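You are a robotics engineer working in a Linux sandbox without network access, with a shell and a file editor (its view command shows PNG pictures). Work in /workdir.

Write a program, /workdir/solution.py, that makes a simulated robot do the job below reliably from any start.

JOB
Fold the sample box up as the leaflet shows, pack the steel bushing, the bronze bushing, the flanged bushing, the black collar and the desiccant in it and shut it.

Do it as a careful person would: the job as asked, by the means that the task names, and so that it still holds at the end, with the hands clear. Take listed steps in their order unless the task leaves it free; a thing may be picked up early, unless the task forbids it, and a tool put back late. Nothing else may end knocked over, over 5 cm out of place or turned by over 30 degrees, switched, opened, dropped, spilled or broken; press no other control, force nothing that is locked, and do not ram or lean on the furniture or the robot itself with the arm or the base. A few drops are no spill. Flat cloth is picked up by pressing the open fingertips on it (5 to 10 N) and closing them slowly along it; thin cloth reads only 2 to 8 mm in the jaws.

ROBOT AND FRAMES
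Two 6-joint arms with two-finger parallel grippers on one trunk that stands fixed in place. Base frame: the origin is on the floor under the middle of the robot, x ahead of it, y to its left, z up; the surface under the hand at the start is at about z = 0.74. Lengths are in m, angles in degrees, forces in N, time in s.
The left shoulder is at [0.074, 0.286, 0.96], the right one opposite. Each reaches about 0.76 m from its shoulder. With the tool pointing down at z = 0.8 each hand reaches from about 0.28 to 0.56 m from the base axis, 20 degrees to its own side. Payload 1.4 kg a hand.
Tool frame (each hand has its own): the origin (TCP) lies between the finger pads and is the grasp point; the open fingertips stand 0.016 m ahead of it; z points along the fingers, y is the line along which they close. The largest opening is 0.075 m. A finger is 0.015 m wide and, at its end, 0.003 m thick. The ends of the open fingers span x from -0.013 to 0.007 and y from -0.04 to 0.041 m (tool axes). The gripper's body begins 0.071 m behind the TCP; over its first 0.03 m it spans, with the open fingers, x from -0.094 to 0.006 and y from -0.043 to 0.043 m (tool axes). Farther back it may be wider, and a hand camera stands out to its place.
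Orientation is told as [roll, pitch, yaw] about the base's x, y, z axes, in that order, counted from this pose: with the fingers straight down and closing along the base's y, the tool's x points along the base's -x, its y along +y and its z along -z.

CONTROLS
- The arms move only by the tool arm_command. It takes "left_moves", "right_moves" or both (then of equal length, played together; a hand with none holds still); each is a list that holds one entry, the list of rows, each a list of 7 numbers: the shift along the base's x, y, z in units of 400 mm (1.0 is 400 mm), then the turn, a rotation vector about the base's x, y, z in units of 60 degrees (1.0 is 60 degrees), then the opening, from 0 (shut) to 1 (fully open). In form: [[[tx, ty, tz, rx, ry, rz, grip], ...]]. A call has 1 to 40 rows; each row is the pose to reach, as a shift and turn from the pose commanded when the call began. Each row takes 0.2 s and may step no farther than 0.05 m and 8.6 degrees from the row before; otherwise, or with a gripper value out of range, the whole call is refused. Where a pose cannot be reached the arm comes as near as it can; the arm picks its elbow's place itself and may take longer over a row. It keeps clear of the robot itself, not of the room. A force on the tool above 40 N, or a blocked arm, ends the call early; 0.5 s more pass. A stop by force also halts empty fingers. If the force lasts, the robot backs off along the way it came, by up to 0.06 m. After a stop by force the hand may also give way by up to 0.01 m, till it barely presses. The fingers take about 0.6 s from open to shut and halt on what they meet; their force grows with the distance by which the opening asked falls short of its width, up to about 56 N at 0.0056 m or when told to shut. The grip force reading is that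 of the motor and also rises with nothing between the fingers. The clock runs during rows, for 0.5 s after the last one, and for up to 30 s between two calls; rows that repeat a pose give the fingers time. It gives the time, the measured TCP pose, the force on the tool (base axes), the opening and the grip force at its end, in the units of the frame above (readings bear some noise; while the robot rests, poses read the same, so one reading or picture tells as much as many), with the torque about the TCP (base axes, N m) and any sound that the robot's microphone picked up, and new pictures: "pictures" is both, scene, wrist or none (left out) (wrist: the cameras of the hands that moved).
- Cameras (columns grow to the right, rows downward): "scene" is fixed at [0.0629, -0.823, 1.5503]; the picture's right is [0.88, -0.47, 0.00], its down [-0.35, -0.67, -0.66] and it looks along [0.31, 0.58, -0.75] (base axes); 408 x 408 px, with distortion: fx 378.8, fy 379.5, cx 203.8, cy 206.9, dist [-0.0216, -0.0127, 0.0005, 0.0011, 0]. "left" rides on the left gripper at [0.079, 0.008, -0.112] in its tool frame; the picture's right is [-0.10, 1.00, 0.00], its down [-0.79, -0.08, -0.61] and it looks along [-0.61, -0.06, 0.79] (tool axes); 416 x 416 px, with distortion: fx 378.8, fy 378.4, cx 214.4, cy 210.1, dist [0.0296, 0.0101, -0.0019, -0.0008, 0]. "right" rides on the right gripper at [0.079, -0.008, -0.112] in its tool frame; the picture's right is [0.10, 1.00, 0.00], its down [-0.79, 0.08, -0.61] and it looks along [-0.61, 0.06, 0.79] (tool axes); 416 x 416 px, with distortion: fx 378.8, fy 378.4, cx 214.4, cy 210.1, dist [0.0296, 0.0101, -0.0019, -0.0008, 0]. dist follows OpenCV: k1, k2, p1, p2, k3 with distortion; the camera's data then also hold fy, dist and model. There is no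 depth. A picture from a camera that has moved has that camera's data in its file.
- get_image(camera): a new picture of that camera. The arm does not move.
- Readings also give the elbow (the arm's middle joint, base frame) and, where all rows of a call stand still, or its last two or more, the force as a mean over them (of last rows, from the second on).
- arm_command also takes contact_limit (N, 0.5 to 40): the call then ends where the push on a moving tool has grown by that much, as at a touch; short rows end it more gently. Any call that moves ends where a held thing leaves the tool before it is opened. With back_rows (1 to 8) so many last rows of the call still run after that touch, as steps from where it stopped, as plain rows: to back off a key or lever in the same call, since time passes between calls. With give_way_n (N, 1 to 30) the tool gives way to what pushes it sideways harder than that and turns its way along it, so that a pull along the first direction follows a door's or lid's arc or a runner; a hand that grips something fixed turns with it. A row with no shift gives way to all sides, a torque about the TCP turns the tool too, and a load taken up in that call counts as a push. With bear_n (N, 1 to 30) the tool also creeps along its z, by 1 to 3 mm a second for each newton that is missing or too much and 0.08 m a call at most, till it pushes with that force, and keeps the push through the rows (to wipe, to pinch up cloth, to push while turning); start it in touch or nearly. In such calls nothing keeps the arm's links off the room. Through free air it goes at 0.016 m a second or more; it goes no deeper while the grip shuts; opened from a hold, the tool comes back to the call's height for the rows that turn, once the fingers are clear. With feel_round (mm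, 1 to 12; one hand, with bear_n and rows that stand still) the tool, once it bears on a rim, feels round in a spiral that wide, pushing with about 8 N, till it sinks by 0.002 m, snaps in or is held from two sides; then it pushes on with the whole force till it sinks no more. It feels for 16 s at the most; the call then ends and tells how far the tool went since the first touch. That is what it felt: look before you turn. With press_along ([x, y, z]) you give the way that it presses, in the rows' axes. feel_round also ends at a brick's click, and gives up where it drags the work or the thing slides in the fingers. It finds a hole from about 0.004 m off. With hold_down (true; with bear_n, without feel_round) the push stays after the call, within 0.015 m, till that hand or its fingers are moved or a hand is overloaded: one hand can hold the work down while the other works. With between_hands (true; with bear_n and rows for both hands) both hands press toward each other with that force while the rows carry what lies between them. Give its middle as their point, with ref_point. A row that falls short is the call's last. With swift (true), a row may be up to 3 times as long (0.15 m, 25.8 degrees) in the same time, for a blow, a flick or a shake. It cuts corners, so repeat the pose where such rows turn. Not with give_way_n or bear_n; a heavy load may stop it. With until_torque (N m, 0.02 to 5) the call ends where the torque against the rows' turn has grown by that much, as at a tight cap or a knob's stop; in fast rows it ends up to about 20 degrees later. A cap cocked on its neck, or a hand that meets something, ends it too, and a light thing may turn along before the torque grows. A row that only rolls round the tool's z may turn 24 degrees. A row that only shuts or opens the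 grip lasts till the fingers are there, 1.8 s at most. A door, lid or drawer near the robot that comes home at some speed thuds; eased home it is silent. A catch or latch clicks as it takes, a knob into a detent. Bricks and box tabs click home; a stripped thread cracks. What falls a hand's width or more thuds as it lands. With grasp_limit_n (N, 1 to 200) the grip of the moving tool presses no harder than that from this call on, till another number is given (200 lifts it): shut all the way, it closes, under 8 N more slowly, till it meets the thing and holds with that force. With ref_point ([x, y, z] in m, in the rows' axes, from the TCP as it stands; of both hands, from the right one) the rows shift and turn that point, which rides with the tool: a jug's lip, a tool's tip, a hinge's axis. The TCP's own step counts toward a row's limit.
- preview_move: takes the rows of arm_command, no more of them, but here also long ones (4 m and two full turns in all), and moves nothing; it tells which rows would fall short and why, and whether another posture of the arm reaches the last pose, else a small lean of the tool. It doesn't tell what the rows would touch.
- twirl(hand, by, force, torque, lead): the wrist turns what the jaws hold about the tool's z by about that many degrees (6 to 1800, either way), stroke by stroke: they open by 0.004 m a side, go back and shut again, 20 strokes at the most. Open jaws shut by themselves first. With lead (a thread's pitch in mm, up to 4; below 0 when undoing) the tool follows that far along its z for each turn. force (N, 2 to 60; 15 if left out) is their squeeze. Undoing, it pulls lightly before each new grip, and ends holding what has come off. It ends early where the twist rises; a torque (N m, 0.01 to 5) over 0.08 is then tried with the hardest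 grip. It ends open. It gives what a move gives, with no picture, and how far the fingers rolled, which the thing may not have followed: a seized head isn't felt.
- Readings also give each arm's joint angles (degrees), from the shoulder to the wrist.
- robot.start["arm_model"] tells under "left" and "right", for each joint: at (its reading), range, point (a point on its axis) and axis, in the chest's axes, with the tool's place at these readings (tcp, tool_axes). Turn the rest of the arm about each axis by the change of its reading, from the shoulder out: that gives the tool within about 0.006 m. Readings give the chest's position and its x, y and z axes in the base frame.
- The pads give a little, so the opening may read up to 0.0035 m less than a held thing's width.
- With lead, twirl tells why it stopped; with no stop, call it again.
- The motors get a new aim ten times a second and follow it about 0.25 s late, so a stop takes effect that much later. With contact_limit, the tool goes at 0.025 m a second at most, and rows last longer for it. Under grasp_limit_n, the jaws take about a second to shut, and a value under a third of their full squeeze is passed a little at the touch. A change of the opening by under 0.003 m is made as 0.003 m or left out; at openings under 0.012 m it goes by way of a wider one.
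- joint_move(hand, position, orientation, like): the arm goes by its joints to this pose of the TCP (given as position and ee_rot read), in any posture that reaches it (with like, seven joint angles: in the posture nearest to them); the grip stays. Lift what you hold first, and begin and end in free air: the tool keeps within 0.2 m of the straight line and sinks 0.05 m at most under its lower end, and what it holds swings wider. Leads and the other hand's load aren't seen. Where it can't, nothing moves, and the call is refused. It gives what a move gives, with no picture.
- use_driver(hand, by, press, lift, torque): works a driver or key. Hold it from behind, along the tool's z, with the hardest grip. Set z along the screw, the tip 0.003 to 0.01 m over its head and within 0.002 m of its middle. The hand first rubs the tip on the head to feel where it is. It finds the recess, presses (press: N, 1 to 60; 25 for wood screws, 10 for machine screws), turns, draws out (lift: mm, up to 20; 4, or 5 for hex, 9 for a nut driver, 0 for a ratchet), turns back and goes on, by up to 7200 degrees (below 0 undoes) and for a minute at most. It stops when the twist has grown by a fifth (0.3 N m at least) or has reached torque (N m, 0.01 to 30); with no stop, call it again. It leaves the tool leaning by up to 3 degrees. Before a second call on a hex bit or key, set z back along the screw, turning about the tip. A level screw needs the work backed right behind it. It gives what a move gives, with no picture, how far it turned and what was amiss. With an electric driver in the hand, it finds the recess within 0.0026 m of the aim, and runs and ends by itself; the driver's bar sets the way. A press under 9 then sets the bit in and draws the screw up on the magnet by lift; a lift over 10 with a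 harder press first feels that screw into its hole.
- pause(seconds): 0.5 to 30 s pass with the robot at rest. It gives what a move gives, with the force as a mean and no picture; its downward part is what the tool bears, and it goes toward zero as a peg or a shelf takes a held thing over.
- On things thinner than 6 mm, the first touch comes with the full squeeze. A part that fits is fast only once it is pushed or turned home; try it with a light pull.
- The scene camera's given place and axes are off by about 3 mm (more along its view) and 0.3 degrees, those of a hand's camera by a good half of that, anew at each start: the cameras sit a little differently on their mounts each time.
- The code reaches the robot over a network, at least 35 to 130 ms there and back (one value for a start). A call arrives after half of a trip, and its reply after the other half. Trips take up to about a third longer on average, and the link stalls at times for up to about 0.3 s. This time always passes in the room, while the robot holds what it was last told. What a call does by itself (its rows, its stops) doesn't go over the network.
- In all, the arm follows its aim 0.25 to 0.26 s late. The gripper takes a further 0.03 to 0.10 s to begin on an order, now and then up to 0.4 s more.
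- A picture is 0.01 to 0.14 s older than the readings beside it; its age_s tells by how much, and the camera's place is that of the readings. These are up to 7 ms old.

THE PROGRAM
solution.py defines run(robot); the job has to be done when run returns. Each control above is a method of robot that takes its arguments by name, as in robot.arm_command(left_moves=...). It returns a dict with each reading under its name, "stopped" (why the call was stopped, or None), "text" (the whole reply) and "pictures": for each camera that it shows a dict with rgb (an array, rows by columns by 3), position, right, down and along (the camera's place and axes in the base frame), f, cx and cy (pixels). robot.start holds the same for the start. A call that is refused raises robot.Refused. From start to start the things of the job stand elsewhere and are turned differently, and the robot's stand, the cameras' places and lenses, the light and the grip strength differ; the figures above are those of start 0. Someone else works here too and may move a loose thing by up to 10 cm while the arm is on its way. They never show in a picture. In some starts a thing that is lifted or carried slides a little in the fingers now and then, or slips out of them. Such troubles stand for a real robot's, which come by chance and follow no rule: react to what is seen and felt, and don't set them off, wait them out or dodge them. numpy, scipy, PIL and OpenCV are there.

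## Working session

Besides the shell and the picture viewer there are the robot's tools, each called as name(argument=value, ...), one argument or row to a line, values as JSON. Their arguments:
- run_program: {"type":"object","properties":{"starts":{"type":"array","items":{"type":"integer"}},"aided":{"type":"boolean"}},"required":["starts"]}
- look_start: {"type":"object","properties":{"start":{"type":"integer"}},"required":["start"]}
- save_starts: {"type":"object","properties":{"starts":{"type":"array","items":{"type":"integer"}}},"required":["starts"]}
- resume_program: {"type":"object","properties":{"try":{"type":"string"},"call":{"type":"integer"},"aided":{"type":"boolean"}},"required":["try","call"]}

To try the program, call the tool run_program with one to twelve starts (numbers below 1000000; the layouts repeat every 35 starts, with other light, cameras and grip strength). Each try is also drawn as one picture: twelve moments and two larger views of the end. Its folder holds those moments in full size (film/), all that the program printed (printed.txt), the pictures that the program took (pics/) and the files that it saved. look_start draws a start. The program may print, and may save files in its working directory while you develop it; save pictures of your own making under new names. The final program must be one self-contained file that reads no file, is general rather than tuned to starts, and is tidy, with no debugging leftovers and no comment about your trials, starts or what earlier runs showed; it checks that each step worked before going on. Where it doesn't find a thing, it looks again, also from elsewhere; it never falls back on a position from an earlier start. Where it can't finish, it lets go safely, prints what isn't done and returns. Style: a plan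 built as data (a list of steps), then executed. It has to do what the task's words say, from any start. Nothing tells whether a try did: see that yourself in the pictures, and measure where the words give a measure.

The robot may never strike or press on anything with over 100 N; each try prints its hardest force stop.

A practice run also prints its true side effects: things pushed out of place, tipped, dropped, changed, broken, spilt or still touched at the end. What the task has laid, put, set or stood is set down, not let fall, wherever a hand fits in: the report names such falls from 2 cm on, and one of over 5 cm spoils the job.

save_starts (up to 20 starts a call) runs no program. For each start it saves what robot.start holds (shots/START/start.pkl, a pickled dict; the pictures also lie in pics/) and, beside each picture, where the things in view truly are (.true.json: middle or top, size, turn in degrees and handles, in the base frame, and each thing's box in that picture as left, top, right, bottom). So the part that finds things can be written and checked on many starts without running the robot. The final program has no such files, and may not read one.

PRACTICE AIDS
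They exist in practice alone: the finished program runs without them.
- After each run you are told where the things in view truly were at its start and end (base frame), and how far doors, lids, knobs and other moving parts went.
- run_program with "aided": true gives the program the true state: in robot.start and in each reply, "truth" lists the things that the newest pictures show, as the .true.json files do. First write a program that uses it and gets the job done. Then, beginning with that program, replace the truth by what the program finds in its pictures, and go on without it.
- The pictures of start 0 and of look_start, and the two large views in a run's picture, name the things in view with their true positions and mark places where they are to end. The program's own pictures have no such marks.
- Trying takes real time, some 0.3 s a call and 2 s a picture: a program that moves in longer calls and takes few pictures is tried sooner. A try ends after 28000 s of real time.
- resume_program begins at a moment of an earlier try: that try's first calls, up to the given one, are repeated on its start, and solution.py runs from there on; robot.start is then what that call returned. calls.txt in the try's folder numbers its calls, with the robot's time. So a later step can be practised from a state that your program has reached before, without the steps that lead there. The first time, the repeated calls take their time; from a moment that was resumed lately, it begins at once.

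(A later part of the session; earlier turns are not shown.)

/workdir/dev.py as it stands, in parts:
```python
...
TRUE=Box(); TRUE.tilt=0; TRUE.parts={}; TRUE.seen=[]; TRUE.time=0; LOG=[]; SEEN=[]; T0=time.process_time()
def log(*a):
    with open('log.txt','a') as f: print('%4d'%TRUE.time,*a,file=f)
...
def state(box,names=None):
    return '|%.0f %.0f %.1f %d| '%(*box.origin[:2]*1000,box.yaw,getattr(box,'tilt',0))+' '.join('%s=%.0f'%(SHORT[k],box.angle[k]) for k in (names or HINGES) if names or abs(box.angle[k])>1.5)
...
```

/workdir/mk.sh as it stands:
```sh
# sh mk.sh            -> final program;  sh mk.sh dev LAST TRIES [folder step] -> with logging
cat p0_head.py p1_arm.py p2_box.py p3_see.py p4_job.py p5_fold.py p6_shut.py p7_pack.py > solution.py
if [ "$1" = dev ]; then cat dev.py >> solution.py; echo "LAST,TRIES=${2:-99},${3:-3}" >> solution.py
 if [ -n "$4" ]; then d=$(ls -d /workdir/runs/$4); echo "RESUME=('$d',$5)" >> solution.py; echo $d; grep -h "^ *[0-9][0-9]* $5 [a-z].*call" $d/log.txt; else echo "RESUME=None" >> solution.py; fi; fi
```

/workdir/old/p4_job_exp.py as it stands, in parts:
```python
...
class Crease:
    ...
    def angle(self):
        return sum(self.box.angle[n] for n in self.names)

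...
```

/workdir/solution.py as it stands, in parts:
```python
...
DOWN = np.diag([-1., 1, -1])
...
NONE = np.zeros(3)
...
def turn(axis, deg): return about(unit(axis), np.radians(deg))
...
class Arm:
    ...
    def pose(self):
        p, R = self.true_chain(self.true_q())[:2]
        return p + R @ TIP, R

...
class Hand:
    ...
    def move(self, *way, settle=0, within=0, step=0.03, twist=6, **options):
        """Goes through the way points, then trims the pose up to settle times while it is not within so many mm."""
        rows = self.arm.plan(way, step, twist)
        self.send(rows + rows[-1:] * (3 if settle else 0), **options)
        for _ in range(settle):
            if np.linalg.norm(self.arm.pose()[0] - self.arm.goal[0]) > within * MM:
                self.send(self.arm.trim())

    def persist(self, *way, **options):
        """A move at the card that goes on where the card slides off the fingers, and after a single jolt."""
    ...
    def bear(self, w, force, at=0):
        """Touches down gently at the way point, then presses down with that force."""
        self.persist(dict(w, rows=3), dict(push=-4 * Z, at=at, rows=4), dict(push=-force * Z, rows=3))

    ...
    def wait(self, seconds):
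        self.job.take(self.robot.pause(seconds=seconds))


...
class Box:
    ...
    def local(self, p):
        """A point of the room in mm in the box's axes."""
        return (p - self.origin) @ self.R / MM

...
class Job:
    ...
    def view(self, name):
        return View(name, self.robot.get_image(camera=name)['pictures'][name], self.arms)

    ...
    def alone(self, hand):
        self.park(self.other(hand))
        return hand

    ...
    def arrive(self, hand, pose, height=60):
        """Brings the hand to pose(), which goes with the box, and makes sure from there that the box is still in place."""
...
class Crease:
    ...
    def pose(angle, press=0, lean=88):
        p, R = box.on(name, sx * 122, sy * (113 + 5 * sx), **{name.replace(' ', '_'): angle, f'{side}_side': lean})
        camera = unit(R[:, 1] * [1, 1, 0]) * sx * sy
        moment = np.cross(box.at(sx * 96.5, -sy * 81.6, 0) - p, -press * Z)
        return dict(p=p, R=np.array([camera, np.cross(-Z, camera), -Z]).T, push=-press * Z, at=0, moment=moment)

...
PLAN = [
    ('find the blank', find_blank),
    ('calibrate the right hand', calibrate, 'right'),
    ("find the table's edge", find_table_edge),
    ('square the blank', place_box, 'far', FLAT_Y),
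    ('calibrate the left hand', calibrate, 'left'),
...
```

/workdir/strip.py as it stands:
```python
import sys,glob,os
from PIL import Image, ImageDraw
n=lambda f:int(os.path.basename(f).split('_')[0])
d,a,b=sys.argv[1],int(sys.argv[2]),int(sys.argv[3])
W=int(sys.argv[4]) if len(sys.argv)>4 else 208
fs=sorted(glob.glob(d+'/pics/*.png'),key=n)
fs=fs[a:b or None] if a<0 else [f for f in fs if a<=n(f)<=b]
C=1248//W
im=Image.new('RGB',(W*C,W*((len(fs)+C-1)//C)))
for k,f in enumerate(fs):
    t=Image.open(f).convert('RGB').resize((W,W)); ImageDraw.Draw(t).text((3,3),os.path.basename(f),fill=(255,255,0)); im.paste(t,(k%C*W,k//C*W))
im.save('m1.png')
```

View /workdir/runs/123_start156/film.png

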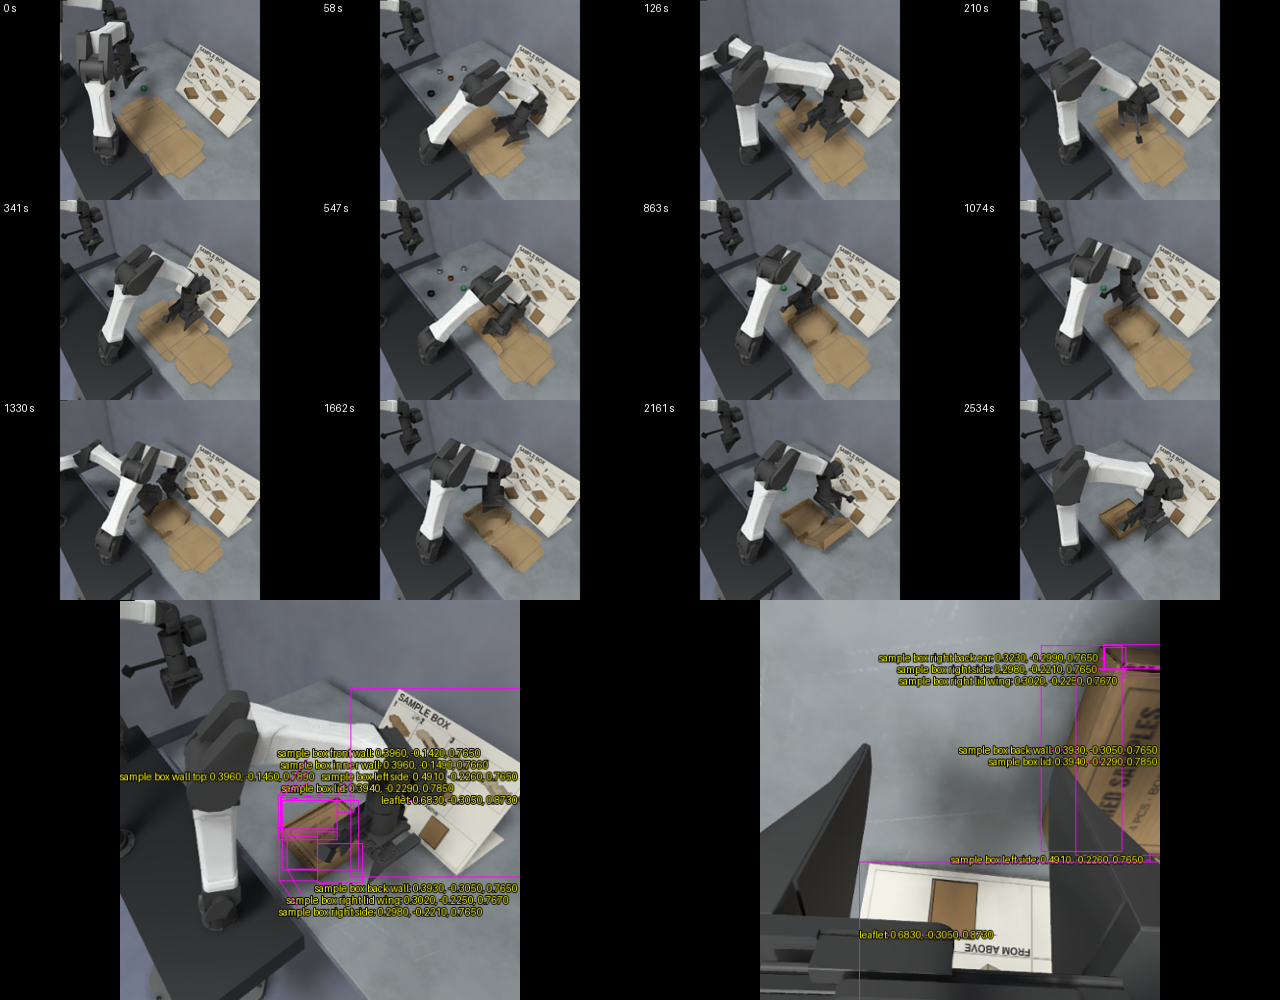

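```bash
cd /workdir; cat dev.py | cut -c1-220; grep -n "^ *[0-9]* [0-9]* [a-z].*call\|top=" runs/117_start120/log.txt | cut -c1-170 | tail -32; sed -n '/^PLAN/,$p' p7_pack.py
```

```text
# ================================================================ DEV ONLY
import pickle, time, traceback, os
np.set_printoptions(precision=1,suppress=True,linewidth=200)
TN={'right side':'near side','left side':'far side','right front ear':'near front ear','left front ear':'far front ear','right back ear':'near back ear','left back ear':'far back ear','front wall':'front','wall top':'top
SHORT={'near side':'ns','far side':'fs','near front ear':'nfe','far front ear':'ffe','near back ear':'nbe','far back ear':'fbe','front':'fr','top':'top','inner':'in','back':'bk','lid':'lid','near wing':'nw','far wing':'f
TRUE=Box(); TRUE.tilt=0; TRUE.parts={}; TRUE.seen=[]; TRUE.time=0; LOG=[]; SEEN=[]; T0=time.process_time()
def log(*a):
    with open('log.txt','a') as f: print('%4d'%TRUE.time,*a,file=f)
def truth_into(box,things):
    d={x['name']:x for x in things or []}; box.seen=[]
    box.parts.update({n:(np.array(d[n]['centre']),d[n].get('tilt')) for n in PARTS if n in d})
    for k,v in TN.items():
        if 'sample box '+k in d: box.angle[v]=d['sample box '+k]['now']; box.seen.append(v)
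    if 'sample box' not in d: return
    box.tilt=d['sample box']['tilt']; A=[[0,0]];B=[d['sample box']['centre'][:2]]
    for k,v in {'back wall':[0,-.0816],'front wall':[0,.0816],'right side':[-.0965,0],'left side':[.0965,0]}.items():
        if 'sample box '+k in d: A.append(v);B.append(d['sample box '+k]['pivot'][:2])
    A=np.array(A)@[1,1j];B=np.array(B)@[1,1j]
    r=np.sum((B-B.mean())*np.conj(A-A.mean())) if len(A)>2 else np.exp(1j*np.radians(d['sample box']['yaw']-180))
    r/=abs(r); t=B.mean()-r*A.mean(); box.origin=np.array([t.real,t.imag,TABLE]); box.yaw=np.degrees(np.angle(r))
def state(box,names=None):
    return '|%.0f %.0f %.1f %d| '%(*box.origin[:2]*1000,box.yaw,getattr(box,'tilt',0))+' '.join('%s=%.0f'%(SHORT[k],box.angle[k]) for k in (names or HINGES) if names or abs(box.angle[k])>1.5)
class Spy:
    def __init__(s,robot): s.r,s.start,s.Refused,s.n=robot,robot.start,robot.Refused,0
    def __getattr__(s,name):
        def call(**k):
            s.n+=1; r=getattr(s.r,name)(**k); TRUE.time=r.get('time_s',TRUE.time); truth_into(TRUE,r.get('truth'))
            if r.get('heard'): log('  heard',r['heard'])
            cut=r.get('stopped') or next((r[x] for x in r if 'reach' in x),None)
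            if cut: log('  cut',[f.name for f in traceback.extract_stack()[-6:-3]],str(cut)[:150])
            if name=='arm_command':
                h='left' if 'left_moves' in k else 'right'; job=s.job; b=TRUE if 'truth' in r else job.box
                with open('trace.txt','a') as f: print(s.n,'%.0f'%TRUE.time,h[0],'/'.join('%s:%d'%(x.name,x.lineno) for x in [y for y in traceback.extract_stack()[-7:-2] if y.name not in('move','persist','send','attempt'
            return r
        return call
_digest,_spot,_attempt,_view,_choose=Job.digest,Job.spot_parts,attempt,Job.view,Hand.choose
def dev_view(job,name):
    pic=job.robot.get_image(camera=name)['pictures'][name]; v=View(name,pic,job.arms)
    v.record=(name,dict(pic,rgb=cv2.imencode('.png',pic['rgb'])[1]),{h:(a.q.copy(),a.side.copy(),a.width) for h,a in job.arms.items()}); return v
def dev_digest(job,views):
    x,cov,doubts=job.sight.get(),job.sight.cov.copy(),dict(job.doubts); got=[]; up=job.sight.update
    job.sight.update=lambda *a:got.append(up(*a)) or got[0]
    ok=_digest(job,views); del job.sight.update; b=job.box
    SEEN.append(dict(t=TRUE.time,x=x,cov=cov,doubts=doubts,views=[v.record for v in views],after=job.sight.get(),true=(TRUE.origin,TRUE.yaw,dict(TRUE.angle),list(TRUE.seen))))
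    names=[n for n in HINGES if n in doubts or (n in TRUE.seen and abs(b.angle[n]-TRUE.angle[n])>3)] if len(views)>1 else []
    log('  see#%d'%(len(SEEN)-1),views[0].name[0]+str(len(views)),'mis%.2f'%got[0],'' if ok else 'REJECT','d%d,%d,%.1f'%(*((b.origin-TRUE.origin)[:2]*1000).round(),b.yaw-TRUE.yaw) if TRUE.seen else state(b,['lid']),
        *(['at %d,%d,%d'%(*TRUE.origin[:2]*1000,TRUE.yaw)] if names else []),*['%s=%.0f~%.0f/%.0f%s'%(SHORT[n],b.angle[n],np.degrees(np.sqrt(job.sight.cov.diagonal()[48+HINGES.index(n)])),TRUE.angle[n],'' if n in TRUE.se
    return ok
def dev_spot(job,views,names,floor=TABLE):
    f=_spot(job,views,names,floor)
    SEEN.append(dict(t=TRUE.time,x=job.sight.get(),views=[v.record for v in views[-3:]],names=names,floor=floor,parts=dict(TRUE.parts)))
    log('  parts#%d'%(len(SEEN)-1),views[0].name[0]+str(len(views)),*['%s:%s'%(n[:5],'%d,%d'%tuple((f[n]-(TRUE.parts[n][0][:2] if n in TRUE.parts else 0))*1000) if n in f else '-') for n in names]); return f
_sp=Job.sight_part
def dev_sp(job,hand,name,xy,floor=0):
    v=job.view(hand.name); job.view=lambda n:v; f=_sp(job,hand,name,xy,floor); del job.view
    SEEN.append(dict(t=TRUE.time,x=job.sight.get(),views=[v.record],names=[name],floor=TABLE+floor*MM,parts=dict(TRUE.parts)))
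    log('  part#%d'%(len(SEEN)-1),hand.name[0],name[:5],'-' if f is None else '%d,%d moved %d'%(*(f-(TRUE.parts[name][0][:2] if name in TRUE.parts else 0))*1000,np.linalg.norm(f-xy)*1000)); return f
Job.sight_part=dev_sp
def dev_choose(hand,options,poses):
    o,n=_choose(hand,options,poses); m=len(poses(o))
    if n<m: log('  reach',o,n,m)
    return o,n
Job.view,Job.digest,Job.spot_parts,Hand.choose=dev_view,dev_digest,dev_spot,dev_choose
_take=Job.take; JOINT=[]
def dev_take(job,reply):
    r=_take(job,reply)
    JOINT.append((job.robot.n,[f.name for f in traceback.extract_stack()[-5:-1]],{h:dict(aim=a.aim.copy(),q=a.q.copy(),wanted=getattr(a,'wanted',a.q).copy(),side=a.side.copy(),push=a.push.copy(),tip=job.box.local(a.pose(
Job.take=dev_take
def dump(job): return dict(adrift={h:a.adrift for h,a in job.hands.items()},arms={h:dict(a.__dict__) for h,a in job.arms.items()},box=dict(job.box.__dict__),errors=job.sight.errors,cov=job.sight.cov,true=dict(TRUE.__dict
def run(robot):
    first=0; robot=Spy(robot)
    if RESUME:
        folder,first=RESUME; robot.start=pickle.load(open(folder+'/start.pkl','rb')); S=pickle.load(open(f'{folder}/state{first}.pkl','rb'))
    pickle.dump(robot.start,open('start.pkl','wb')); truth_into(TRUE,robot.start.get('truth')); job=robot.job=Job(robot)
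    if RESUME:
        for h,a in job.arms.items(): a.__dict__.update(S['arms'][h]); job.hands[h].adrift=S.get('adrift',{}).get(h,True)
        job.box.__dict__.update(S['box']); job.sight.errors,job.sight.cov=S['errors'],S['cov']; job.__dict__.update(S['job']); TRUE.__dict__.update(S['true']); robot.n=S['n']
    def logged(step):
        def f(job,*a):
            try: return step(job,*a)
            except (Trouble,robot.Refused) as e: log('  TROUBLE',str(e)[:200]); print('%d:'%number,str(e)[:90]); raise
        return f
    try:
        for number,(title,step,*arguments) in list(enumerate(PLAN))[first:LAST+1]:
            job.take(robot.pause(seconds=0.5)); pickle.dump(dict(dump(job),n=robot.n),open(f'state{number}.pkl','wb')); log(number,title,'call',robot.n,'edge %.3f'%job.table_edge if number==3 else '')
            g=globals(); wrapped=logged(step); keep=g[step.__name__]
            if step.__name__ in('find_blank','calibrate'): g[step.__name__]=wrapped
            trouble=_attempt(job,wrapped,arguments,TRIES); g[step.__name__]=keep
            if trouble: print('FAILED',number,title); break
        else:
            job.take(robot.pause(seconds=0.5)); pickle.dump(dict(dump(job),n=robot.n),open(f'state{number+1}.pkl','wb')); log(number+1,'end call',robot.n)
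    finally:
        pickle.dump(SEEN,open('seen.pkl','wb')); pickle.dump(JOINT,open('joint.pkl','wb')); print('t%d cpu%d'%(TRUE.time,time.process_time()-T0),state(TRUE if TRUE.seen else job.box))
58:1008 12 crease the inner wall call 372 
60:1068   see#45 r2 mis0.02  d-2,-3,-0.3 at 396,-283,-1 top=3~5/3 in=-0~6/-1 nfe=86~2/83 ffe=85~2/82
62:1131   see#47 r2 mis0.01  d-2,-1,-0.4 at 396,-280,-1 top=6~5/7 in=0~6/-0 nfe=86~2/82 ffe=85~2/82
64:1213   see#49 r2 mis0.02  d-2,-2,-0.2 at 397,-284,0 top=18~5/23 in=4~6/-1 nfe=86~2/82 ffe=85~2/82
66:1267   see#51 r2 mis0.02  d-1,-1,-0.2 at 397,-285,0 top=15~6/21 in=63~5/57 nfe=86~2/82 ffe=85~2/82
67:1268 13 raise the front wall call 453 
69:1318   see#53 r2 mis0.02  d-2,-1,-0.2 at 398,-291,-1 fr=7~1/7 top=18~4/27 in=67~4/57 nfe=86~2/82 ffe=85~2/81
71:1374   see#55 r2 mis0.02  d-1,-2,-0.3 at 398,-299,0 fr=36~1/36 top=18~3/27 in=67~3/57 nbe=84~4/81
72:1375 14 roll in and lock the inner wall call 488 
74:1400   see#57 r2 mis0.02  d-3,-1,-0.2 at 415,-226,0 fr=35~1/36 top=18~3/27 in=67~3/57 nbe=84~4/81 fs=87~1/88
77:1446   see#60 r2 mis0.02  d-1,-1,-0.2 at 413,-228,0 fr=34~1/35 top=18~3/27 in=67~3/57 ns=85~1/86 fs=88~1/88
80:1555   see#62 r3 mis0.02  d-1,0,-0.1 at 411,-226,0 fr=89~1/89 top=88~4/85 in=91~4/94 ns=89~1/89 nfe=89~1/90 nbe=84~4/81 fs=89~1/89 ffe=89~1/90?
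81:1557 15 fold up the near wing call 574 
93:1829 16 fold up the flap call 659 
95:1892   see#74 r2 mis0.01  d-2,-4,0.2 at 432,-228,1 top=82~3/85 fl=17~1/17 nbe=84~4/81
97:1944   see#76 r2 mis0.02  d-2,-2,-0.2 at 432,-222,2 top=81~3/85 fl=40~3/49? nbe=84~4/81
102:2042 17 fold up the far wing call 727 
111:2270 18 raise the back wall call 806 
113:2295   see#90 r2 mis0.01  d-1,-4,-0.3 at 401,-226,0 top=81~3/84 nbe=84~5/80 fs=89~1/89
115:2363   see#92 r2 mis0.01  d-3,-3,0.2 at 405,-225,-3 top=87~4/82 in=93~4/97 bk=34~2/34 lid=8~2/7
116:2365 19 press the front wall home call 844 
118:2394   see#94 r2 mis0.02  d-2,-1,-0.3 at 405,-225,-3 fr=90~1/90 top=89~3/82 in=90~3/97
119:2395 20 pack the steel bushing call 858 
125:2453 21 pack the bronze bushing call 893 
131:2512 22 pack the flanged bushing call 930 
137:2569 23 pack the black collar call 964 
143:2624 24 pack the desiccant call 998 
147:2650 25 check the contents call 1015 
150:2672 26 shut the lid call 1026 
152:2759   see#121 r3 mis0.03  d-2,-2,-0.3 at 406,-224,-3 top=89~3/82 in=90~3/97 bk=88~1/89 lid=90~1/94 nbe=85~1/90
153:2760 27 take the hands clear call 1063 
154:2765 28 end call 1065
PLAN = [
    ('find the blank', find_blank),
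    ('calibrate the right hand', calibrate, 'right'),
    ("find the table's edge", find_table_edge),
    ('square the blank', place_box, 'far', FLAT_Y),
    ('calibrate the left hand', calibrate, 'left'),
    ('find the parts', clear_the_way),
    *[(f'fold up the {side} side', fold_up, f'{side} side', FLAT_Y) for side in ('far', 'near')],
    *[(f'fold in the {side} {end} ear', fold_ear, side, end) for side in ('near', 'far') for end in ('back', 'front')],
    ('crease the inner wall', fold_up, 'inner', FLAT_Y),
    ('raise the front wall', fold_up, 'front', FLAT_Y),
    ('roll in and lock the inner wall', lock_front),
    ('fold up the near wing', fold_wing, 'near wing'),
    ('fold up the flap', fold_up, 'flap', WALLED_Y),
    ('fold up the far wing', fold_up, 'far wing', WALLED_Y),
    ('raise the back wall', raise_back),
    ('press the front wall home', press_home),
    *[(f'pack the {name}', pack, name) for name in PARTS],
    ('check the contents', check_contents),
    ('shut the lid', close_lid),
    ('take the hands clear', clear_hands),
]


def attempt(job, step, arguments, tries=3):
    """Does a step; after a trouble it lets go, looks at the box and begins the step anew. Gives the last trouble, if it fails."""
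    trouble = None
    for _ in range(tries):
        try:
            if trouble and step not in (find_blank, calibrate):
                job.expect(8, 3)
                job.look(job.right, 3)
            return step(job, *arguments)
        except (Trouble, job.robot.Refused) as error:
            trouble = error
            if "robot's body" in str(error):
                job.standoff = min(job.standoff + 0.015, 0.03)
            job.let_go()
    return trouble


def run(robot):
    job = Job(robot)
    for number, (_, step, *arguments) in enumerate(PLAN):
        trouble = attempt(job, step, arguments)
        if trouble:
            print(f'Stopped: {trouble}. Not done: ' + '; '.join(entry[0] for entry in PLAN[number:]) + '.')
            return
```

```bash
cd /workdir; grep "press_home\|seat_tabs" runs/117_start120/trace.txt | cut -c1-200 | tail -22; cat > x120.py <<'E'

def press_exp(job):
    hand, box = job.alone(job.right), job.box
    def at(x,y,z,lean=19): return dict(p=box.at(x, y, z), R=box.R @ turn(X, lean) @ turn(Z, 90) @ DOWN, grip=0)
    def tell(*a):
        job.view('scene'); job.view('right')
        log(*a,'tip',TRUE.local(hand.arm.pose()[0]).round(1),hand.arm.force,'top=%.1f in=%.1f fr=%.1f'%tuple(TRUE.angle[k] for k in('top','inner','front')),state(TRUE,['back']),'top' in TRUE.seen)
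    job.arrive(hand, lambda: at(0,75,75))
    for y,f in ((75,22),(73,22),(71,22),(69,22)):
        hand.move(at(0,y,56), settle=1)
        hand.bear(at(0,y,51), f)
        hand.wait(2); tell(y,f)
        hand.persist(dict(push=NONE, rows=3), at(0,y,62)); tell('  off')
    raise SystemExit
PLAN[19]=('press',press_exp)
E
sh mk.sh dev 19 1 117_start120 19; cat x120.py >> solution.py
```

```text
548 1501 r seat_tabs:1439/travel:308 [74 75 86] w0.0 g11 [-3  0  0] |413 -228 -0.3 0| fr=91 top=59 in=120 ns=88 nfe=90 nbe=81 fs=88 ffe=90 fbe=79
549 1503 r lock_front:1466/seat_tabs:1440 [73 76 70] w0.0 g11 [ 1 -1  3] |413 -228 -0.3 0| fr=91 top=59 in=120 ns=88 nfe=90 nbe=81 fs=88 ffe=90 fbe=79
550 1504 r lock_front:1466/seat_tabs:1440 [74 74 70] w0.0 g11 [-5 -2  1] |414 -228 -0.3 0| fr=91 top=59 in=120 ns=88 nfe=90 nbe=81 fs=88 ffe=90 fbe=79
551 1506 r seat_tabs:1441/bear:277 [73 74 65] w0.0 g11 [ 0  1 21] |414 -228 -0.3 0| fr=90 top=59 in=120 ns=88 nfe=90 nbe=81 fs=88 ffe=90 fbe=79
552 1507 r lock_front:1466/seat_tabs:1443 [73 73 65] w0.0 g11 [-1  2 20] |414 -228 -0.3 0| fr=90 top=60 in=120 ns=88 nfe=90 nbe=81 fs=88 ffe=90 fbe=79
553 1510 l lock_front:1466/seat_tabs:1446 [-63  68  33] w11.5 g5 [ 0 -2 -1] |414 -228 -0.3 0| fr=90 top=69 in=107 ns=88 nfe=90 nbe=81 fs=88 ffe=90 fbe=79
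554 1512 l lock_front:1466/seat_tabs:1446 [-62  69  33] w9.0 g12 [0 1 0] |414 -228 -0.3 0| fr=90 top=71 in=109 ns=88 nfe=90 nbe=81 fs=88 ffe=90 fbe=79
555 1513 r lock_front:1466/seat_tabs:1443 [73 73 63] w0.0 g11 [-4  0 24] |413 -228 -0.5 0| fr=90 top=71 in=109 ns=88 nfe=90 nbe=81 fs=88 ffe=90 fbe=79
556 1516 l lock_front:1466/seat_tabs:1446 [-62  69  36] w13.1 g0 [-3  6 -1] |413 -228 -0.5 0| fr=90 top=83 in=96 ns=89 nfe=90 nbe=81 fs=89 ffe=90 fbe=79
557 1517 r lock_front:1466/seat_tabs:1443 [72 71 61] w0.0 g11 [-2  0 24] |413 -228 -0.5 0| fr=90 top=83 in=96 ns=89 nfe=90 nbe=81 fs=89 ffe=90 fbe=79
558 1518 r lock_front:1466/seat_tabs:1443 [71 71 60] w0.0 g11 [-2  2 24] |413 -228 -0.5 0| fr=90 top=84 in=95 ns=89 nfe=90 nbe=81 fs=89 ffe=90 fbe=79
559 1519 r lock_front:1466/seat_tabs:1443 [71 71 60] w0.0 g11 [-1  1 25] |413 -228 -0.5 0| fr=90 top=84 in=95 ns=89 nfe=90 nbe=81 fs=89 ffe=90 fbe=79
560 1520 r lock_front:1466/seat_tabs:1443 [71 71 61] w0.0 g11 [-2  1 23] |413 -228 -0.5 0| fr=90 top=84 in=95 ns=89 nfe=90 nbe=81 fs=89 ffe=90 fbe=79
561 1521 l seat_tabs:1447/jaws:328 [-62  69  38] w16.2 g0 [-3  6  1] |413 -228 -0.5 0| fr=90 top=84 in=95 ns=89 nfe=90 nbe=81 fs=89 ffe=90 fbe=79
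563 1529 r lock_front:1466/seat_tabs:1449 [ 42 -88 128] w0.0 g11 [ 5 -2  0] |413 -228 -0.5 0| fr=89 top=85 in=94 ns=89 nfe=90 nbe=81 fs=89 ffe=90 fbe=79
564 1531 l lock_front:1466/seat_tabs:1450 [-61  69  38] w30.1 g0 [-2  4  0] |413 -228 -0.5 0| fr=89 top=85 in=94 ns=89 nfe=90 nbe=81 fs=89 ffe=90 fbe=79
565 1532 l lock_front:1466/seat_tabs:1451 [-97  68  94] w30.1 g0 [ 0  1 -1] |412 -226 -0.2 0| fr=89 top=85 in=94 ns=89 nfe=90 nbe=81 fs=89 ffe=90 fbe=79
848 2376 r press_home:1547/arrive:985 [ 0 78 92] w0.0 g36 [-4 -1  0] |406 -226 -3.6 0| fr=90 top=82 in=97 bk=34 lid=7 fl=78 ns=89 nfe=90 nbe=83 nw=86 fs=89 ffe=90 fbe=83 fw=86
849 2377 r press_home:1548 [ 1 79 71] w0.0 g37 [ 0 -1  1] |406 -226 -3.6 0| fr=90 top=82 in=97 bk=34 lid=7 fl=78 ns=89 nfe=90 nbe=83 nw=86 fs=89 ffe=90 fbe=83 fw=86
850 2378 r press_home:1548 [ 0 78 72] w0.0 g37 [ 4  1 -2] |406 -226 -3.6 0| fr=90 top=82 in=97 bk=34 lid=7 fl=78 ns=89 nfe=90 nbe=83 nw=86 fs=89 ffe=90 fbe=83 fw=86
851 2380 r press_home:1549/bear:277 [-3 77 62] w0.0 g37 [ 2 -1 21] |406 -226 -3.6 0| fr=90 top=82 in=97 bk=34 lid=7 fl=78 ns=89 nfe=90 nbe=83 nw=86 fs=89 ffe=90 fbe=83 fw=86
853 2385 r press_home:1551 [  5  80 113] w0.0 g37 [ 1  0 -1] |406 -226 -3.6 0| fr=90 top=82 in=97 bk=34 lid=7 fl=78 ns=89 nfe=90 nbe=83 nw=86 fs=89 ffe=90 fbe=83 fw=86
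/workdir/runs/117_start120
2365 19 press the front wall home call 844 
```

resume_program(
  try="117_start120",
  call=844,
  aided=true,
)

```text
start 120: the program ran to its end; ended at 2413 s after 41 calls; force stops 0; side effects: none; picture: runs/124_start120/film.png
truly, at the start (base frame, m): sample box middle [0.491, -0.295, 0.741], turned -167.0 degrees; steel bushing middle [0.58, 0.079, 0.75], turned -155.0 degrees; sample box inside top [0.491, -0.296, 0.743], turned -167.0 degrees; bronze bushing middle [0.476, 0.153, 0.75], turned 168.0 degrees; flanged bushing middle [0.598, 0.161, 0.75], turned 44.0 degrees; black collar middle [0.391, 0.211, 0.748], turned 35.0 degrees; desiccant middle [0.405, 0.057, 0.75], turned 128.0 degrees; sample box right front ear middle [0.35, -0.216, 0.741], turned to -0.0 degrees (shut 90.0, open 0.0); sample box inner wall middle [0.456, -0.14, 0.741], turned to 0.0 degrees (shut 90.0, open 0.0); sample box wall top middle [0.462, -0.166, 0.741], turned to -0.0 degrees (shut 90.0, open 0.0); sample box front wall middle [0.468, -0.192, 0.741], turned to -0.0 degrees (shut 90.0, open 0.0); sample box right side middle [0.373, -0.321, 0.741], turned to 0.0 degrees (shut 90.0, open 0.0); sample box left front ear middle [0.584, -0.164, 0.741], turned to -0.0 degrees (shut 90.0, open 0.0); sample box right back ear middle [0.396, -0.423, 0.741], turned to 0.0 degrees (shut 90.0, open 0.0); sample box left side middle [0.608, -0.269, 0.741], turned to 0.0 degrees (shut 90.0, open 0.0); sample box back wall middle [0.514, -0.398, 0.741], turned to -0.0 degrees (shut 90.0, open 0.0)
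truly, at the end (base frame, m): sample box middle [0.406, -0.226, 0.741], turned 176.0 degrees; steel bushing middle [0.58, 0.079, 0.75], turned -155.0 degrees; sample box inside top [0.406, -0.227, 0.743], turned 176.0 degrees; bronze bushing middle [0.476, 0.153, 0.75], turned 168.0 degrees; flanged bushing middle [0.598, 0.161, 0.75], turned 44.0 degrees; black collar middle [0.391, 0.211, 0.748], turned 35.0 degrees; desiccant middle [0.405, 0.057, 0.75], turned 128.0 degrees; sample box wall top middle [0.411, -0.147, 0.789], turned to 82.3 degrees (shut 90.0, open 0.0); sample box inner wall middle [0.41, -0.151, 0.766], turned to 96.8 degrees (shut 90.0, open 0.0); sample box front wall middle [0.411, -0.144, 0.765], turned to 89.5 degrees (shut 90.0, open 0.0); sample box left front ear middle [0.478, -0.152, 0.766], turned to 89.9 degrees (shut 90.0, open 0.0); sample box right front ear middle [0.343, -0.143, 0.766], turned to 89.9 degrees (shut 90.0, open 0.0); sample box left side middle [0.503, -0.232, 0.765], turned to 88.8 degrees (shut 90.0, open 0.0); sample box right side middle [0.309, -0.219, 0.765], turned to 88.8 degrees (shut 90.0, open 0.0); sample box left back ear middle [0.471, -0.311, 0.765], turned to 83.4 degrees (shut 90.0, open 0.0); sample box right back ear middle [0.33, -0.302, 0.765], turned to 83.4 degrees (shut 90.0, open 0.0)
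truly, parts that move: sample box right front ear turns from 90 (shut) to 0 (open) degrees: -0 at the start, -19.8 to 139.6 on the way, 89.9 at the end; sample box inner wall turns from 90 (shut) to 0 (open) degrees: 0 at the start, -1 to 121.9 on the way, 96.8 at the end; sample box wall top turns from 90 (shut) to 0 (open) degrees: -0 at the start, -0.1 to 85.3 on the way, 82.3 at the end; sample box front wall turns from 90 (shut) to 0 (open) degrees: -0 at the start, -1.4 to 90.6 on the way, 89.5 at the end; sample box right side turns from 90 (shut) to 0 (open) degrees: 0 at the start, 0 to 143.1 on the way, 88.8 at the end; sample box left front ear turns from 90 (shut) to 0 (open) degrees: -0 at the start, -22.7 to 138.8 on the way, 89.9 at the end; sample box right back ear turns from 90 (shut) to 0 (open) degrees: 0 at the start, -19.8 to 138.4 on the way, 83.4 at the end; sample box left side turns from 90 (shut) to 0 (open) degrees: 0 at the start, 0 to 145.8 on the way, 88.8 at the end
t2413 cpu1 |406 -226 -3.6 0| fr=90 top=82 in=97 bk=34 lid=7 fl=78 ns=89 nfe=90 nbe=83 nw=86 fs=89 ffe=90 fbe=83 fw=86
```

```bash
cd /workdir; tail -9 runs/124_start120/log.txt | cut -c1-200; python strip.py runs/124_start120 -16 0 300; python - <<'E'
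from PIL import Image
import glob,os
fs=sorted(glob.glob('/workdir/runs/124_start120/pics/*right.png'),key=lambda f:int(os.path.basename(f).split('_')[0]))[-8::2]
im=Image.new('RGB',(1248,312))
for k,f in enumerate(fs): im.paste(Image.open(f).crop((130,100,286,256)).resize((312,312),Image.LANCZOS),(312*k,0))
im.save('/workdir/m1.png')
E
```

```text
2375   see#0 r1 mis0.01  d-2,-2,-0.3
2384 75 22 tip [-6.6 71.1 44.2] [ 1.3 -0.3 23.5] top=82.2 in=96.8 fr=89.5 |406 -226 -3.6 0| bk=34 True
2385   off tip [-4.4 71.7 57.5] [ 0.1 -0.7 -3.4] top=82.3 in=96.8 fr=89.5 |406 -226 -3.6 0| bk=34 True
2393 73 22 tip [-6.5 67.9 43.9] [-0.6  0.8 22.4] top=82.3 in=96.8 fr=89.8 |406 -226 -3.5 0| bk=34 True
2394   off tip [ 0.8 70.5 56.8] [ 0.2  0.8 -2. ] top=82.3 in=96.8 fr=89.5 |406 -226 -3.6 0| bk=34 True
2402 71 22 tip [-49.1  42.9   6. ] [-0.7 -2.   1.2] top=82.3 in=96.8 fr=89.5 |406 -226 -3.5 0| bk=34 True
2403   off tip [ 1.  65.9 64. ] [ 0.1 -0.5 -1.5] top=82.3 in=96.8 fr=89.5 |406 -226 -3.6 0| bk=34 True
2411 69 22 tip [-49.7  42.9   7.6] [-0.7  0.5  1.5] top=82.3 in=96.8 fr=89.5 |406 -226 -3.5 0| bk=34 True
2413   off tip [ 2.3 62.  63. ] [-1.8  0.2 -1. ] top=82.3 in=96.8 fr=89.5 |406 -226 -3.6 0| bk=34 True
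```

View /workdir/m1.png

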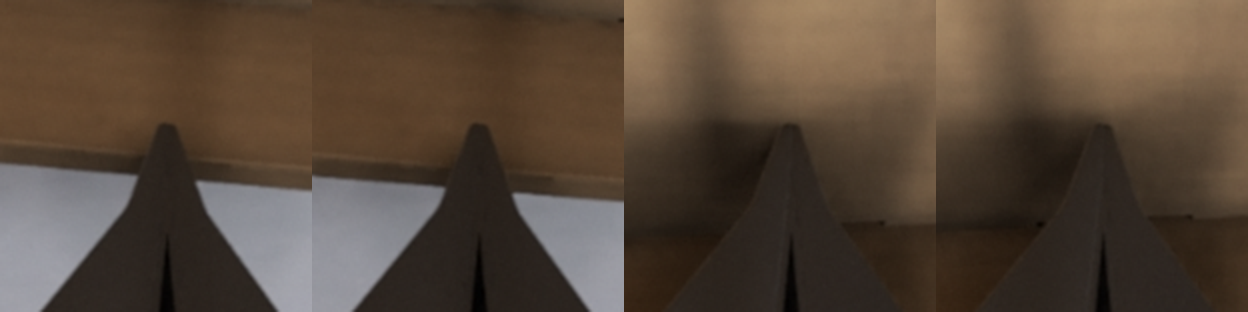

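```bash
cd /workdir; cat > x120.py <<'E'

def press_exp(job):
    hand, box = job.alone(job.right), job.box
    def at(x,y,z,lean=19): return dict(p=box.at(x, y, z), R=box.R @ turn(X, lean) @ turn(Z, 90) @ DOWN, grip=0)
    def tell(*a):
        job.view('scene')
        log(*a,'tip',TRUE.local(hand.arm.pose()[0]).round(1),hand.arm.force,'top=%.1f in=%.1f fr=%.1f'%tuple(TRUE.angle[k] for k in('top','inner','front')),state(TRUE,['back','near side']),'top' in TRUE.seen)
    job.arrive(hand, lambda: at(0,75,75))
    for x,y in ((0,76),(55,76)):
        hand.move(at(x,y,62),at(x,y,56), settle=1)
        hand.bear(at(x,y,51), 22)
        for f in (26,30,33,36):
            hand.persist(dict(push=-f*Z,rows=3)); hand.wait(4); tell(x,y,f)
        hand.persist(dict(push=NONE, rows=3), at(x,y,62)); tell('  off')
    raise SystemExit
PLAN[19]=('press',press_exp)
E
sh mk.sh dev 19 1 117_start120 19; cat x120.py >> solution.py
```

```text
/workdir/runs/117_start120
2365 19 press the front wall home call 844 
```

resume_program(
  try="117_start120",
  call=844,
  aided=true,
)

```text
start 120: the program ran to its end; ended at 2437 s after 39 calls; force stops 1, the hardest at 40 N; side effects: none; picture: runs/125_start120/film.png
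truly, at the start (base frame, m): sample box middle [0.491, -0.295, 0.741], turned -167.0 degrees; steel bushing middle [0.58, 0.079, 0.75], turned -155.0 degrees; sample box inside top [0.491, -0.296, 0.743], turned -167.0 degrees; bronze bushing middle [0.476, 0.153, 0.75], turned 168.0 degrees; flanged bushing middle [0.598, 0.161, 0.75], turned 44.0 degrees; black collar middle [0.391, 0.211, 0.748], turned 35.0 degrees; desiccant middle [0.405, 0.057, 0.75], turned 128.0 degrees; sample box right front ear middle [0.35, -0.216, 0.741], turned to -0.0 degrees (shut 90.0, open 0.0); sample box inner wall middle [0.456, -0.14, 0.741], turned to 0.0 degrees (shut 90.0, open 0.0); sample box wall top middle [0.462, -0.166, 0.741], turned to -0.0 degrees (shut 90.0, open 0.0); sample box front wall middle [0.468, -0.192, 0.741], turned to -0.0 degrees (shut 90.0, open 0.0); sample box right side middle [0.373, -0.321, 0.741], turned to 0.0 degrees (shut 90.0, open 0.0); sample box left front ear middle [0.584, -0.164, 0.741], turned to -0.0 degrees (shut 90.0, open 0.0); sample box right back ear middle [0.396, -0.423, 0.741], turned to 0.0 degrees (shut 90.0, open 0.0); sample box left side middle [0.608, -0.269, 0.741], turned to 0.0 degrees (shut 90.0, open 0.0); sample box back wall middle [0.514, -0.398, 0.741], turned to -0.0 degrees (shut 90.0, open 0.0)
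truly, at the end (base frame, m): sample box middle [0.402, -0.208, 0.741], turned -178.0 degrees; steel bushing middle [0.58, 0.079, 0.75], turned -155.0 degrees; sample box inside top [0.403, -0.209, 0.743], turned -178.0 degrees; bronze bushing middle [0.476, 0.153, 0.75], turned 168.0 degrees; flanged bushing middle [0.598, 0.161, 0.75], turned 44.0 degrees; black collar middle [0.391, 0.211, 0.748], turned 35.0 degrees; desiccant middle [0.405, 0.057, 0.75], turned 128.0 degrees; sample box left front ear middle [0.468, -0.127, 0.765], turned to 89.6 degrees (shut 90.0, open 0.0); sample box left side middle [0.499, -0.205, 0.765], turned to 89.4 degrees (shut 90.0, open 0.0); sample box wall top middle [0.4, -0.129, 0.789], turned to 90.0 degrees (shut 90.0, open 0.0); sample box inner wall middle [0.4, -0.133, 0.765], turned to 89.1 degrees (shut 90.0, open 0.0); sample box front wall middle [0.4, -0.126, 0.765], turned to 89.4 degrees (shut 90.0, open 0.0); sample box left back ear middle [0.475, -0.287, 0.765], turned to 83.1 degrees (shut 90.0, open 0.0); sample box back wall middle [0.406, -0.31, 0.752], turned to 27.6 degrees (shut 90.0, open 0.0); sample box left lid wing middle [0.501, -0.383, 0.824], turned to 86.1 degrees (shut 90.0, open 0.0); sample box right side middle [0.306, -0.211, 0.765], turned to 89.4 degrees (shut 90.0, open 0.0)
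truly, parts that move: sample box right front ear turns from 90 (shut) to 0 (open) degrees: -0 at the start, -0 to 89.9 on the way, 89.6 at the end; sample box inner wall turns from 90 (shut) to 0 (open) degrees: 0 at the start, 0 to 97.2 on the way, 89.1 at the end; sample box wall top turns from 90 (shut) to 0 (open) degrees: -0 at the start, -0 to 91.8 on the way, 90 at the end; sample box front wall turns from 90 (shut) to 0 (open) degrees: -0 at the start, -0 to 89.6 on the way, 89.4 at the end; sample box right side turns from 90 (shut) to 0 (open) degrees: 0 at the start, 0 to 89.4 on the way, 89.4 at the end; sample box left front ear turns from 90 (shut) to 0 (open) degrees: -0 at the start, -0 to 89.9 on the way, 89.6 at the end; sample box right back ear turns from 90 (shut) to 0 (open) degrees: 0 at the start, 0 to 83.9 on the way, 83.9 at the end; sample box left side turns from 90 (shut) to 0 (open) degrees: 0 at the start, 0 to 89.4 on the way, 89.4 at the end
t2436 cpu0 |402 -208 1.7 0| fr=89 top=90 in=89 bk=28 lid=7 fl=78 ns=89 nfe=90 nbe=84 nw=86 fs=89 ffe=90 fbe=83 fw=86
```

```bash
cd /workdir; tail -12 runs/125_start120/log.txt | cut -c1-200
```

```text
2375   see#0 r1 mis0.01  d-2,-2,-0.3
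2387 0 76 26 tip [-8.6 71.1 42.6] [ 0.7 -2.2 25.8] top=87.3 in=92.7 fr=89.5 |406 -226 -3.8 0| bk=34 ns=89 True
2393 0 76 30 tip [-10.3  70.1  39.3] [-0.4 -0.6 27.2] top=90.8 in=89.8 fr=89.5 |406 -226 -3.8 0| bk=34 ns=89 True
2399 0 76 33 tip [-10.7  69.8  39.1] [-0.6 -0.7 26.8] top=91.1 in=89.5 fr=89.5 |406 -226 -3.8 0| bk=34 ns=89 True
2405 0 76 36 tip [-10.8  69.7  39. ] [-0.2 -0.6 26.7] top=91.4 in=89.1 fr=89.6 |406 -226 -3.8 0| bk=34 ns=89 True
2406   off tip [-0.8 73.8 55.8] [-0.2  0.9 -2.4] top=90.0 in=89.1 fr=89.4 |406 -226 -3.8 0| bk=34 ns=89 True
2417 55 76 26 tip [47.7 67.5 40.6] [-0.9 -2.  24.6] top=91.6 in=89.0 fr=89.5 |406 -225 -3.5 0| bk=32 ns=89 True
2423 55 76 30 tip [47.4 67.5 40.3] [ 0.7 -2.5 24.9] top=91.7 in=88.9 fr=89.5 |406 -225 -3.5 0| bk=31 ns=89 True
2429 55 76 33 tip [47.3 67.5 40. ] [ 0.9 -1.7 24.8] top=91.8 in=88.8 fr=89.5 |406 -225 -3.5 0| bk=31 ns=89 True
2435   cut ['run', 'attempt', 'f'] stopped (right hand): the force on the tool passed its limit at 40 N (the readings are from after the stop); the commanded pose is now the measured on
2435 55 76 36 tip [24.2 33.   6.3] [-0.3 -0.8 -2.8] top=90.0 in=89.1 fr=89.4 |402 -208 1.8 0| bk=28 ns=89 True
2436   off tip [117.3  60.1 105.8] [ 0.4  0.5 -0.5] top=90.0 in=89.1 fr=89.4 |402 -208 1.7 0| bk=28 ns=89 True
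```

```bash
cd /workdir; sed -n 1,175p p4_job.py
```

```text
# ---------------------------------------------------------------- the work place

PARK = {'left': np.array([0.27, 0.33, 0.93]), 'right': np.array([0.30, -0.42, 0.93])}
CAMERA = np.array([0.079, 0, -0.128])                  # from the fingertips, in tool axes
STAND = 0.5, 0.08                                      # a looking hand keeps off the leaflet's stand, beyond this x and right of this y
TRUNK = np.array([0.17, 0.4, 0.95])                    # and off the robot's trunk, which lies within these x, y and z


@functools.lru_cache
def hand_points(width):
    """Points on the surface of a hand, in tool axes from between the fingertips."""
    heights, backs, thicknesses = np.transpose(FINGER)
    points = [(x, s * (width / 2 + y), -h) for h in (0, 8, 16, 24, 34, 44, 54, 66, 78) for s in (-1, 1)
              for x in np.linspace(6, np.interp(h, heights, backs), 2 + h // 12) for y in (0, np.interp(h, heights, thicknesses))]
    points += [(x, y, z) for x in np.linspace(-94, 6, 9) for y in np.linspace(-43, 43, 8) for z in (-87, -117)]
    points += [(x, y, z) for x in (62, 76, 90, 105) for y in (-24, -8, 8, 24) for z in (-118, -138, -160)]
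    return np.array(points) * MM


class Job:
    """The robot's hands and what is known of the box, the parts on the table (m) and those packed (mm in the box's axes)."""

    def __init__(self, robot):
        self.robot, self.box, self.parts, self.doubts, self.heard = robot, Box(), {}, {}, ''
        self.hands = {name: Hand(self, name) for name in PARK}
        self.left, self.right = self.hands.values()
        self.arms = {name: hand.arm for name, hand in self.hands.items()}
        self.sight = Sight(self.arms, self.box)
        self.first_views = {name: View(name, picture, self.arms) for name, picture in robot.start['pictures'].items()}
        self.table_edge, self.standoff, self.packed = 0., 0., {}

    def take(self, reply):
        for arm in self.arms.values():
            arm.read(reply)
        self.heard += str(reply.get('heard', ''))
        return reply

    def view(self, name):
        return View(name, self.robot.get_image(camera=name)['pictures'][name], self.arms)

    def other(self, hand):
        return self.left if hand is self.right else self.right

    def park(self, hand):
        w = dict(p=PARK[hand.name], R=DOWN)
        if self.room(w, OPEN) < 10:
            w['p'] = w['p'] * [1, 1.2, 1]
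        if np.linalg.norm(hand.arm.pose()[0] - w['p']) > 0.04:
            hand.travel(w, height=85)

    def alone(self, hand):
        self.park(self.other(hand))
        return hand

    def room(self, w, width, skip=None):
        """How far (mm) a hand at this way point stays from the box's panels and the parts."""
        return self.gap(w['p'] + hand_points(round(width)) @ w['R'].T, skip)

    def gap(self, points, skip=None):
        gaps = []
        for name, (R, t) in self.box.frames().items():
            if name != 'base':
                local = (points - t) @ R
                gaps.append(np.linalg.norm(local - np.clip(local, SLABS[name].min(0), SLABS[name].max(0)), axis=1).min() / MM)
        for name, xy in {**self.parts, **{name: self.box.at(*at, 0)[:2] for name, at in self.packed.items()}}.items():
            if name != skip:
                beside = np.linalg.norm(points[:, :2] - xy, axis=1) / MM - PARTS[name].diameter / 2
                over = (points[:, 2] - TABLE) / MM - PARTS[name].height - CARD
                gaps.append(np.hypot(np.maximum(beside, 0), np.maximum(over, 0)).min())
        return min(gaps)

    def apart(self, hand, w):
        """Whether an arm at this way point keeps well off the other one where that is parked."""
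        arm, other = hand.arm, self.other(hand).arm
        parked = other.spine(other.posture(dict(p=PARK[other.hand], R=DOWN)))
        return np.linalg.norm(arm.spine(arm.posture(w))[:, None] - parked, axis=2).min() > 0.18

    def viewpoints(self, hand, target, distance):
        """The poses in reach from which the hand's camera has the target in clear view."""
        arm = hand.arm
        for swing, tilt in [(s, t) for t in (0, 22) for s in (0, 50, -50, 95, -95)] + [(0, -18), (0, 36)]:
            R = facing(arm.bearing(target) + swing, tilt)
            w = dict(p=target - R @ (distance * SIGHTLINE + CAMERA), R=R, grip=OPEN)
            at_trunk = (np.abs(w['p'] + hand_points(OPEN) @ R.T) < TRUNK).all(1).any()
            if (w['p'][0] < STAND[0] or w['p'][1] > STAND[1]) and w['p'][2] > TABLE + 0.055 and not at_trunk:
                if self.room(w, OPEN) > 20 and self.gap(w['p'] + CAMERA[None] @ R.T) > 100 and arm.reach([w]) and self.apart(hand, w):
                    yield w

    def view_from(self, hand, w):
        """A picture from the way point, or from as near to it as the robot's own body lets the hand come."""
        try:
            hand.travel(dict(w, rows=2))
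        except Stopped as stop:
            if 'would meet' not in str(stop):
                raise
        return self.view(hand.name)

    def imagine(self, hand, w):
        """The view that the hand's camera would have from a way point."""
        view = copy.copy(self.first_views[hand.name])
        view.q = hand.arm.posture(w) - hand.arm.offset
        self.sight.place(view)
        return view

    def telling_views(self, hand, count, distances=(0.25,)):
        """Pictures of the box from where they tell the most."""
        panels = ['base', *list(self.doubts)[:2]] if self.doubts else ['base', 'top', 'lid', 'near side', 'far side']
        corners = dict(zip(PANELS, self.box.corners()))
        poses = [w for name in panels for d in distances for w in self.viewpoints(hand, corners[name].mean(0), d)]
        if not poses:
            raise Trouble(f'the {hand.name} hand cannot look at the box')
        return [self.view_from(hand, poses[k]) for k in self.sight.best_views([self.imagine(hand, w) for w in poses], count)]

    def expect(self, shift, spin, hinges=None):
        """Notes what a move should do: the box may slip (mm, degrees), and hinges end at (angle, lowest, highest)."""
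        self.sight.loosen(shift, spin)
        for name, (angle, low, high) in (hinges or {}).items():
            self.doubts[name] = low, high
            self.sight.settle(name, angle, (high - low) / 4)

    def digest(self, views):
        """Takes in pictures of the box, unless they don't show it near where it was."""
        state, cov = self.sight.get(), self.sight.cov.copy()
        for view in views:
            self.sight.place(view)
            for at in self.packed.values():
                fill(view.free, view.project(self.box.at(*at, 0) + AROUND), 0)
        if self.sight.update(views, self.doubts) < 0.11:
            return True
        self.sight.set(state)
        self.sight.cov = cov
        return False

    def search(self, hand, swing=48):
        """Looks for the box all over the table: with the scene camera, and if that isn't enough with a hand's too."""
        views, spots = [self.view('scene')], [np.array([0.44, y, TABLE]) for y in (-0.2, -0.4, 0)]
        while self.sight.find_box(views, swing) < 0.4:
            if not spots:
                raise Trouble('the box is not to be seen')
            views += [self.view_from(hand, w) for w in list(self.viewpoints(hand, spots.pop(0), 0.34))[:2]]
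        self.sight.loosen(20, 6)
        self.sight.update(views)

    def look(self, hand, count=2):
        """Measures where the box is and how far its hinges are folded."""
        if not self.digest(self.telling_views(hand, count)):
            self.search(hand)
            if not self.digest(self.telling_views(hand, count + 1)):
                raise Trouble('the box does not look as it should')
        self.doubts = {}

    def arrive(self, hand, pose, height=60):
        """Brings the hand to pose(), which goes with the box, and makes sure from there that the box is still in place."""
        for _ in range(3):
            w = pose()
            hand.travel(w, height, settle=1)
            self.sight.loosen(1, 0.3)
            if not self.digest([self.view(hand.name)]):
                self.search(hand)
                self.look(hand)
            elif np.linalg.norm(pose()['p'] - w['p']) < 8 * MM:
                return hand.move(pose())
        raise Trouble('the box does not stay where it was seen')

    def box_stays(self, hand):
        """Whether the hand's camera, looking past the part that it holds, shows the box where it was."""
        view, before = self.view(hand.name), self.box.corners()[0]
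        fill(view.free, view.project(view.tcp + 1.2 * AROUND * [1, 1, 1.6] - 0.034 * Z), 0)
        self.sight.loosen(2, 0.6)
        return self.digest([view]) and np.abs(self.box.corners()[0] - before).max() < 8 * MM

    def on_box(self, xy):
        return self.box.local([*xy, TABLE])[:2]
```

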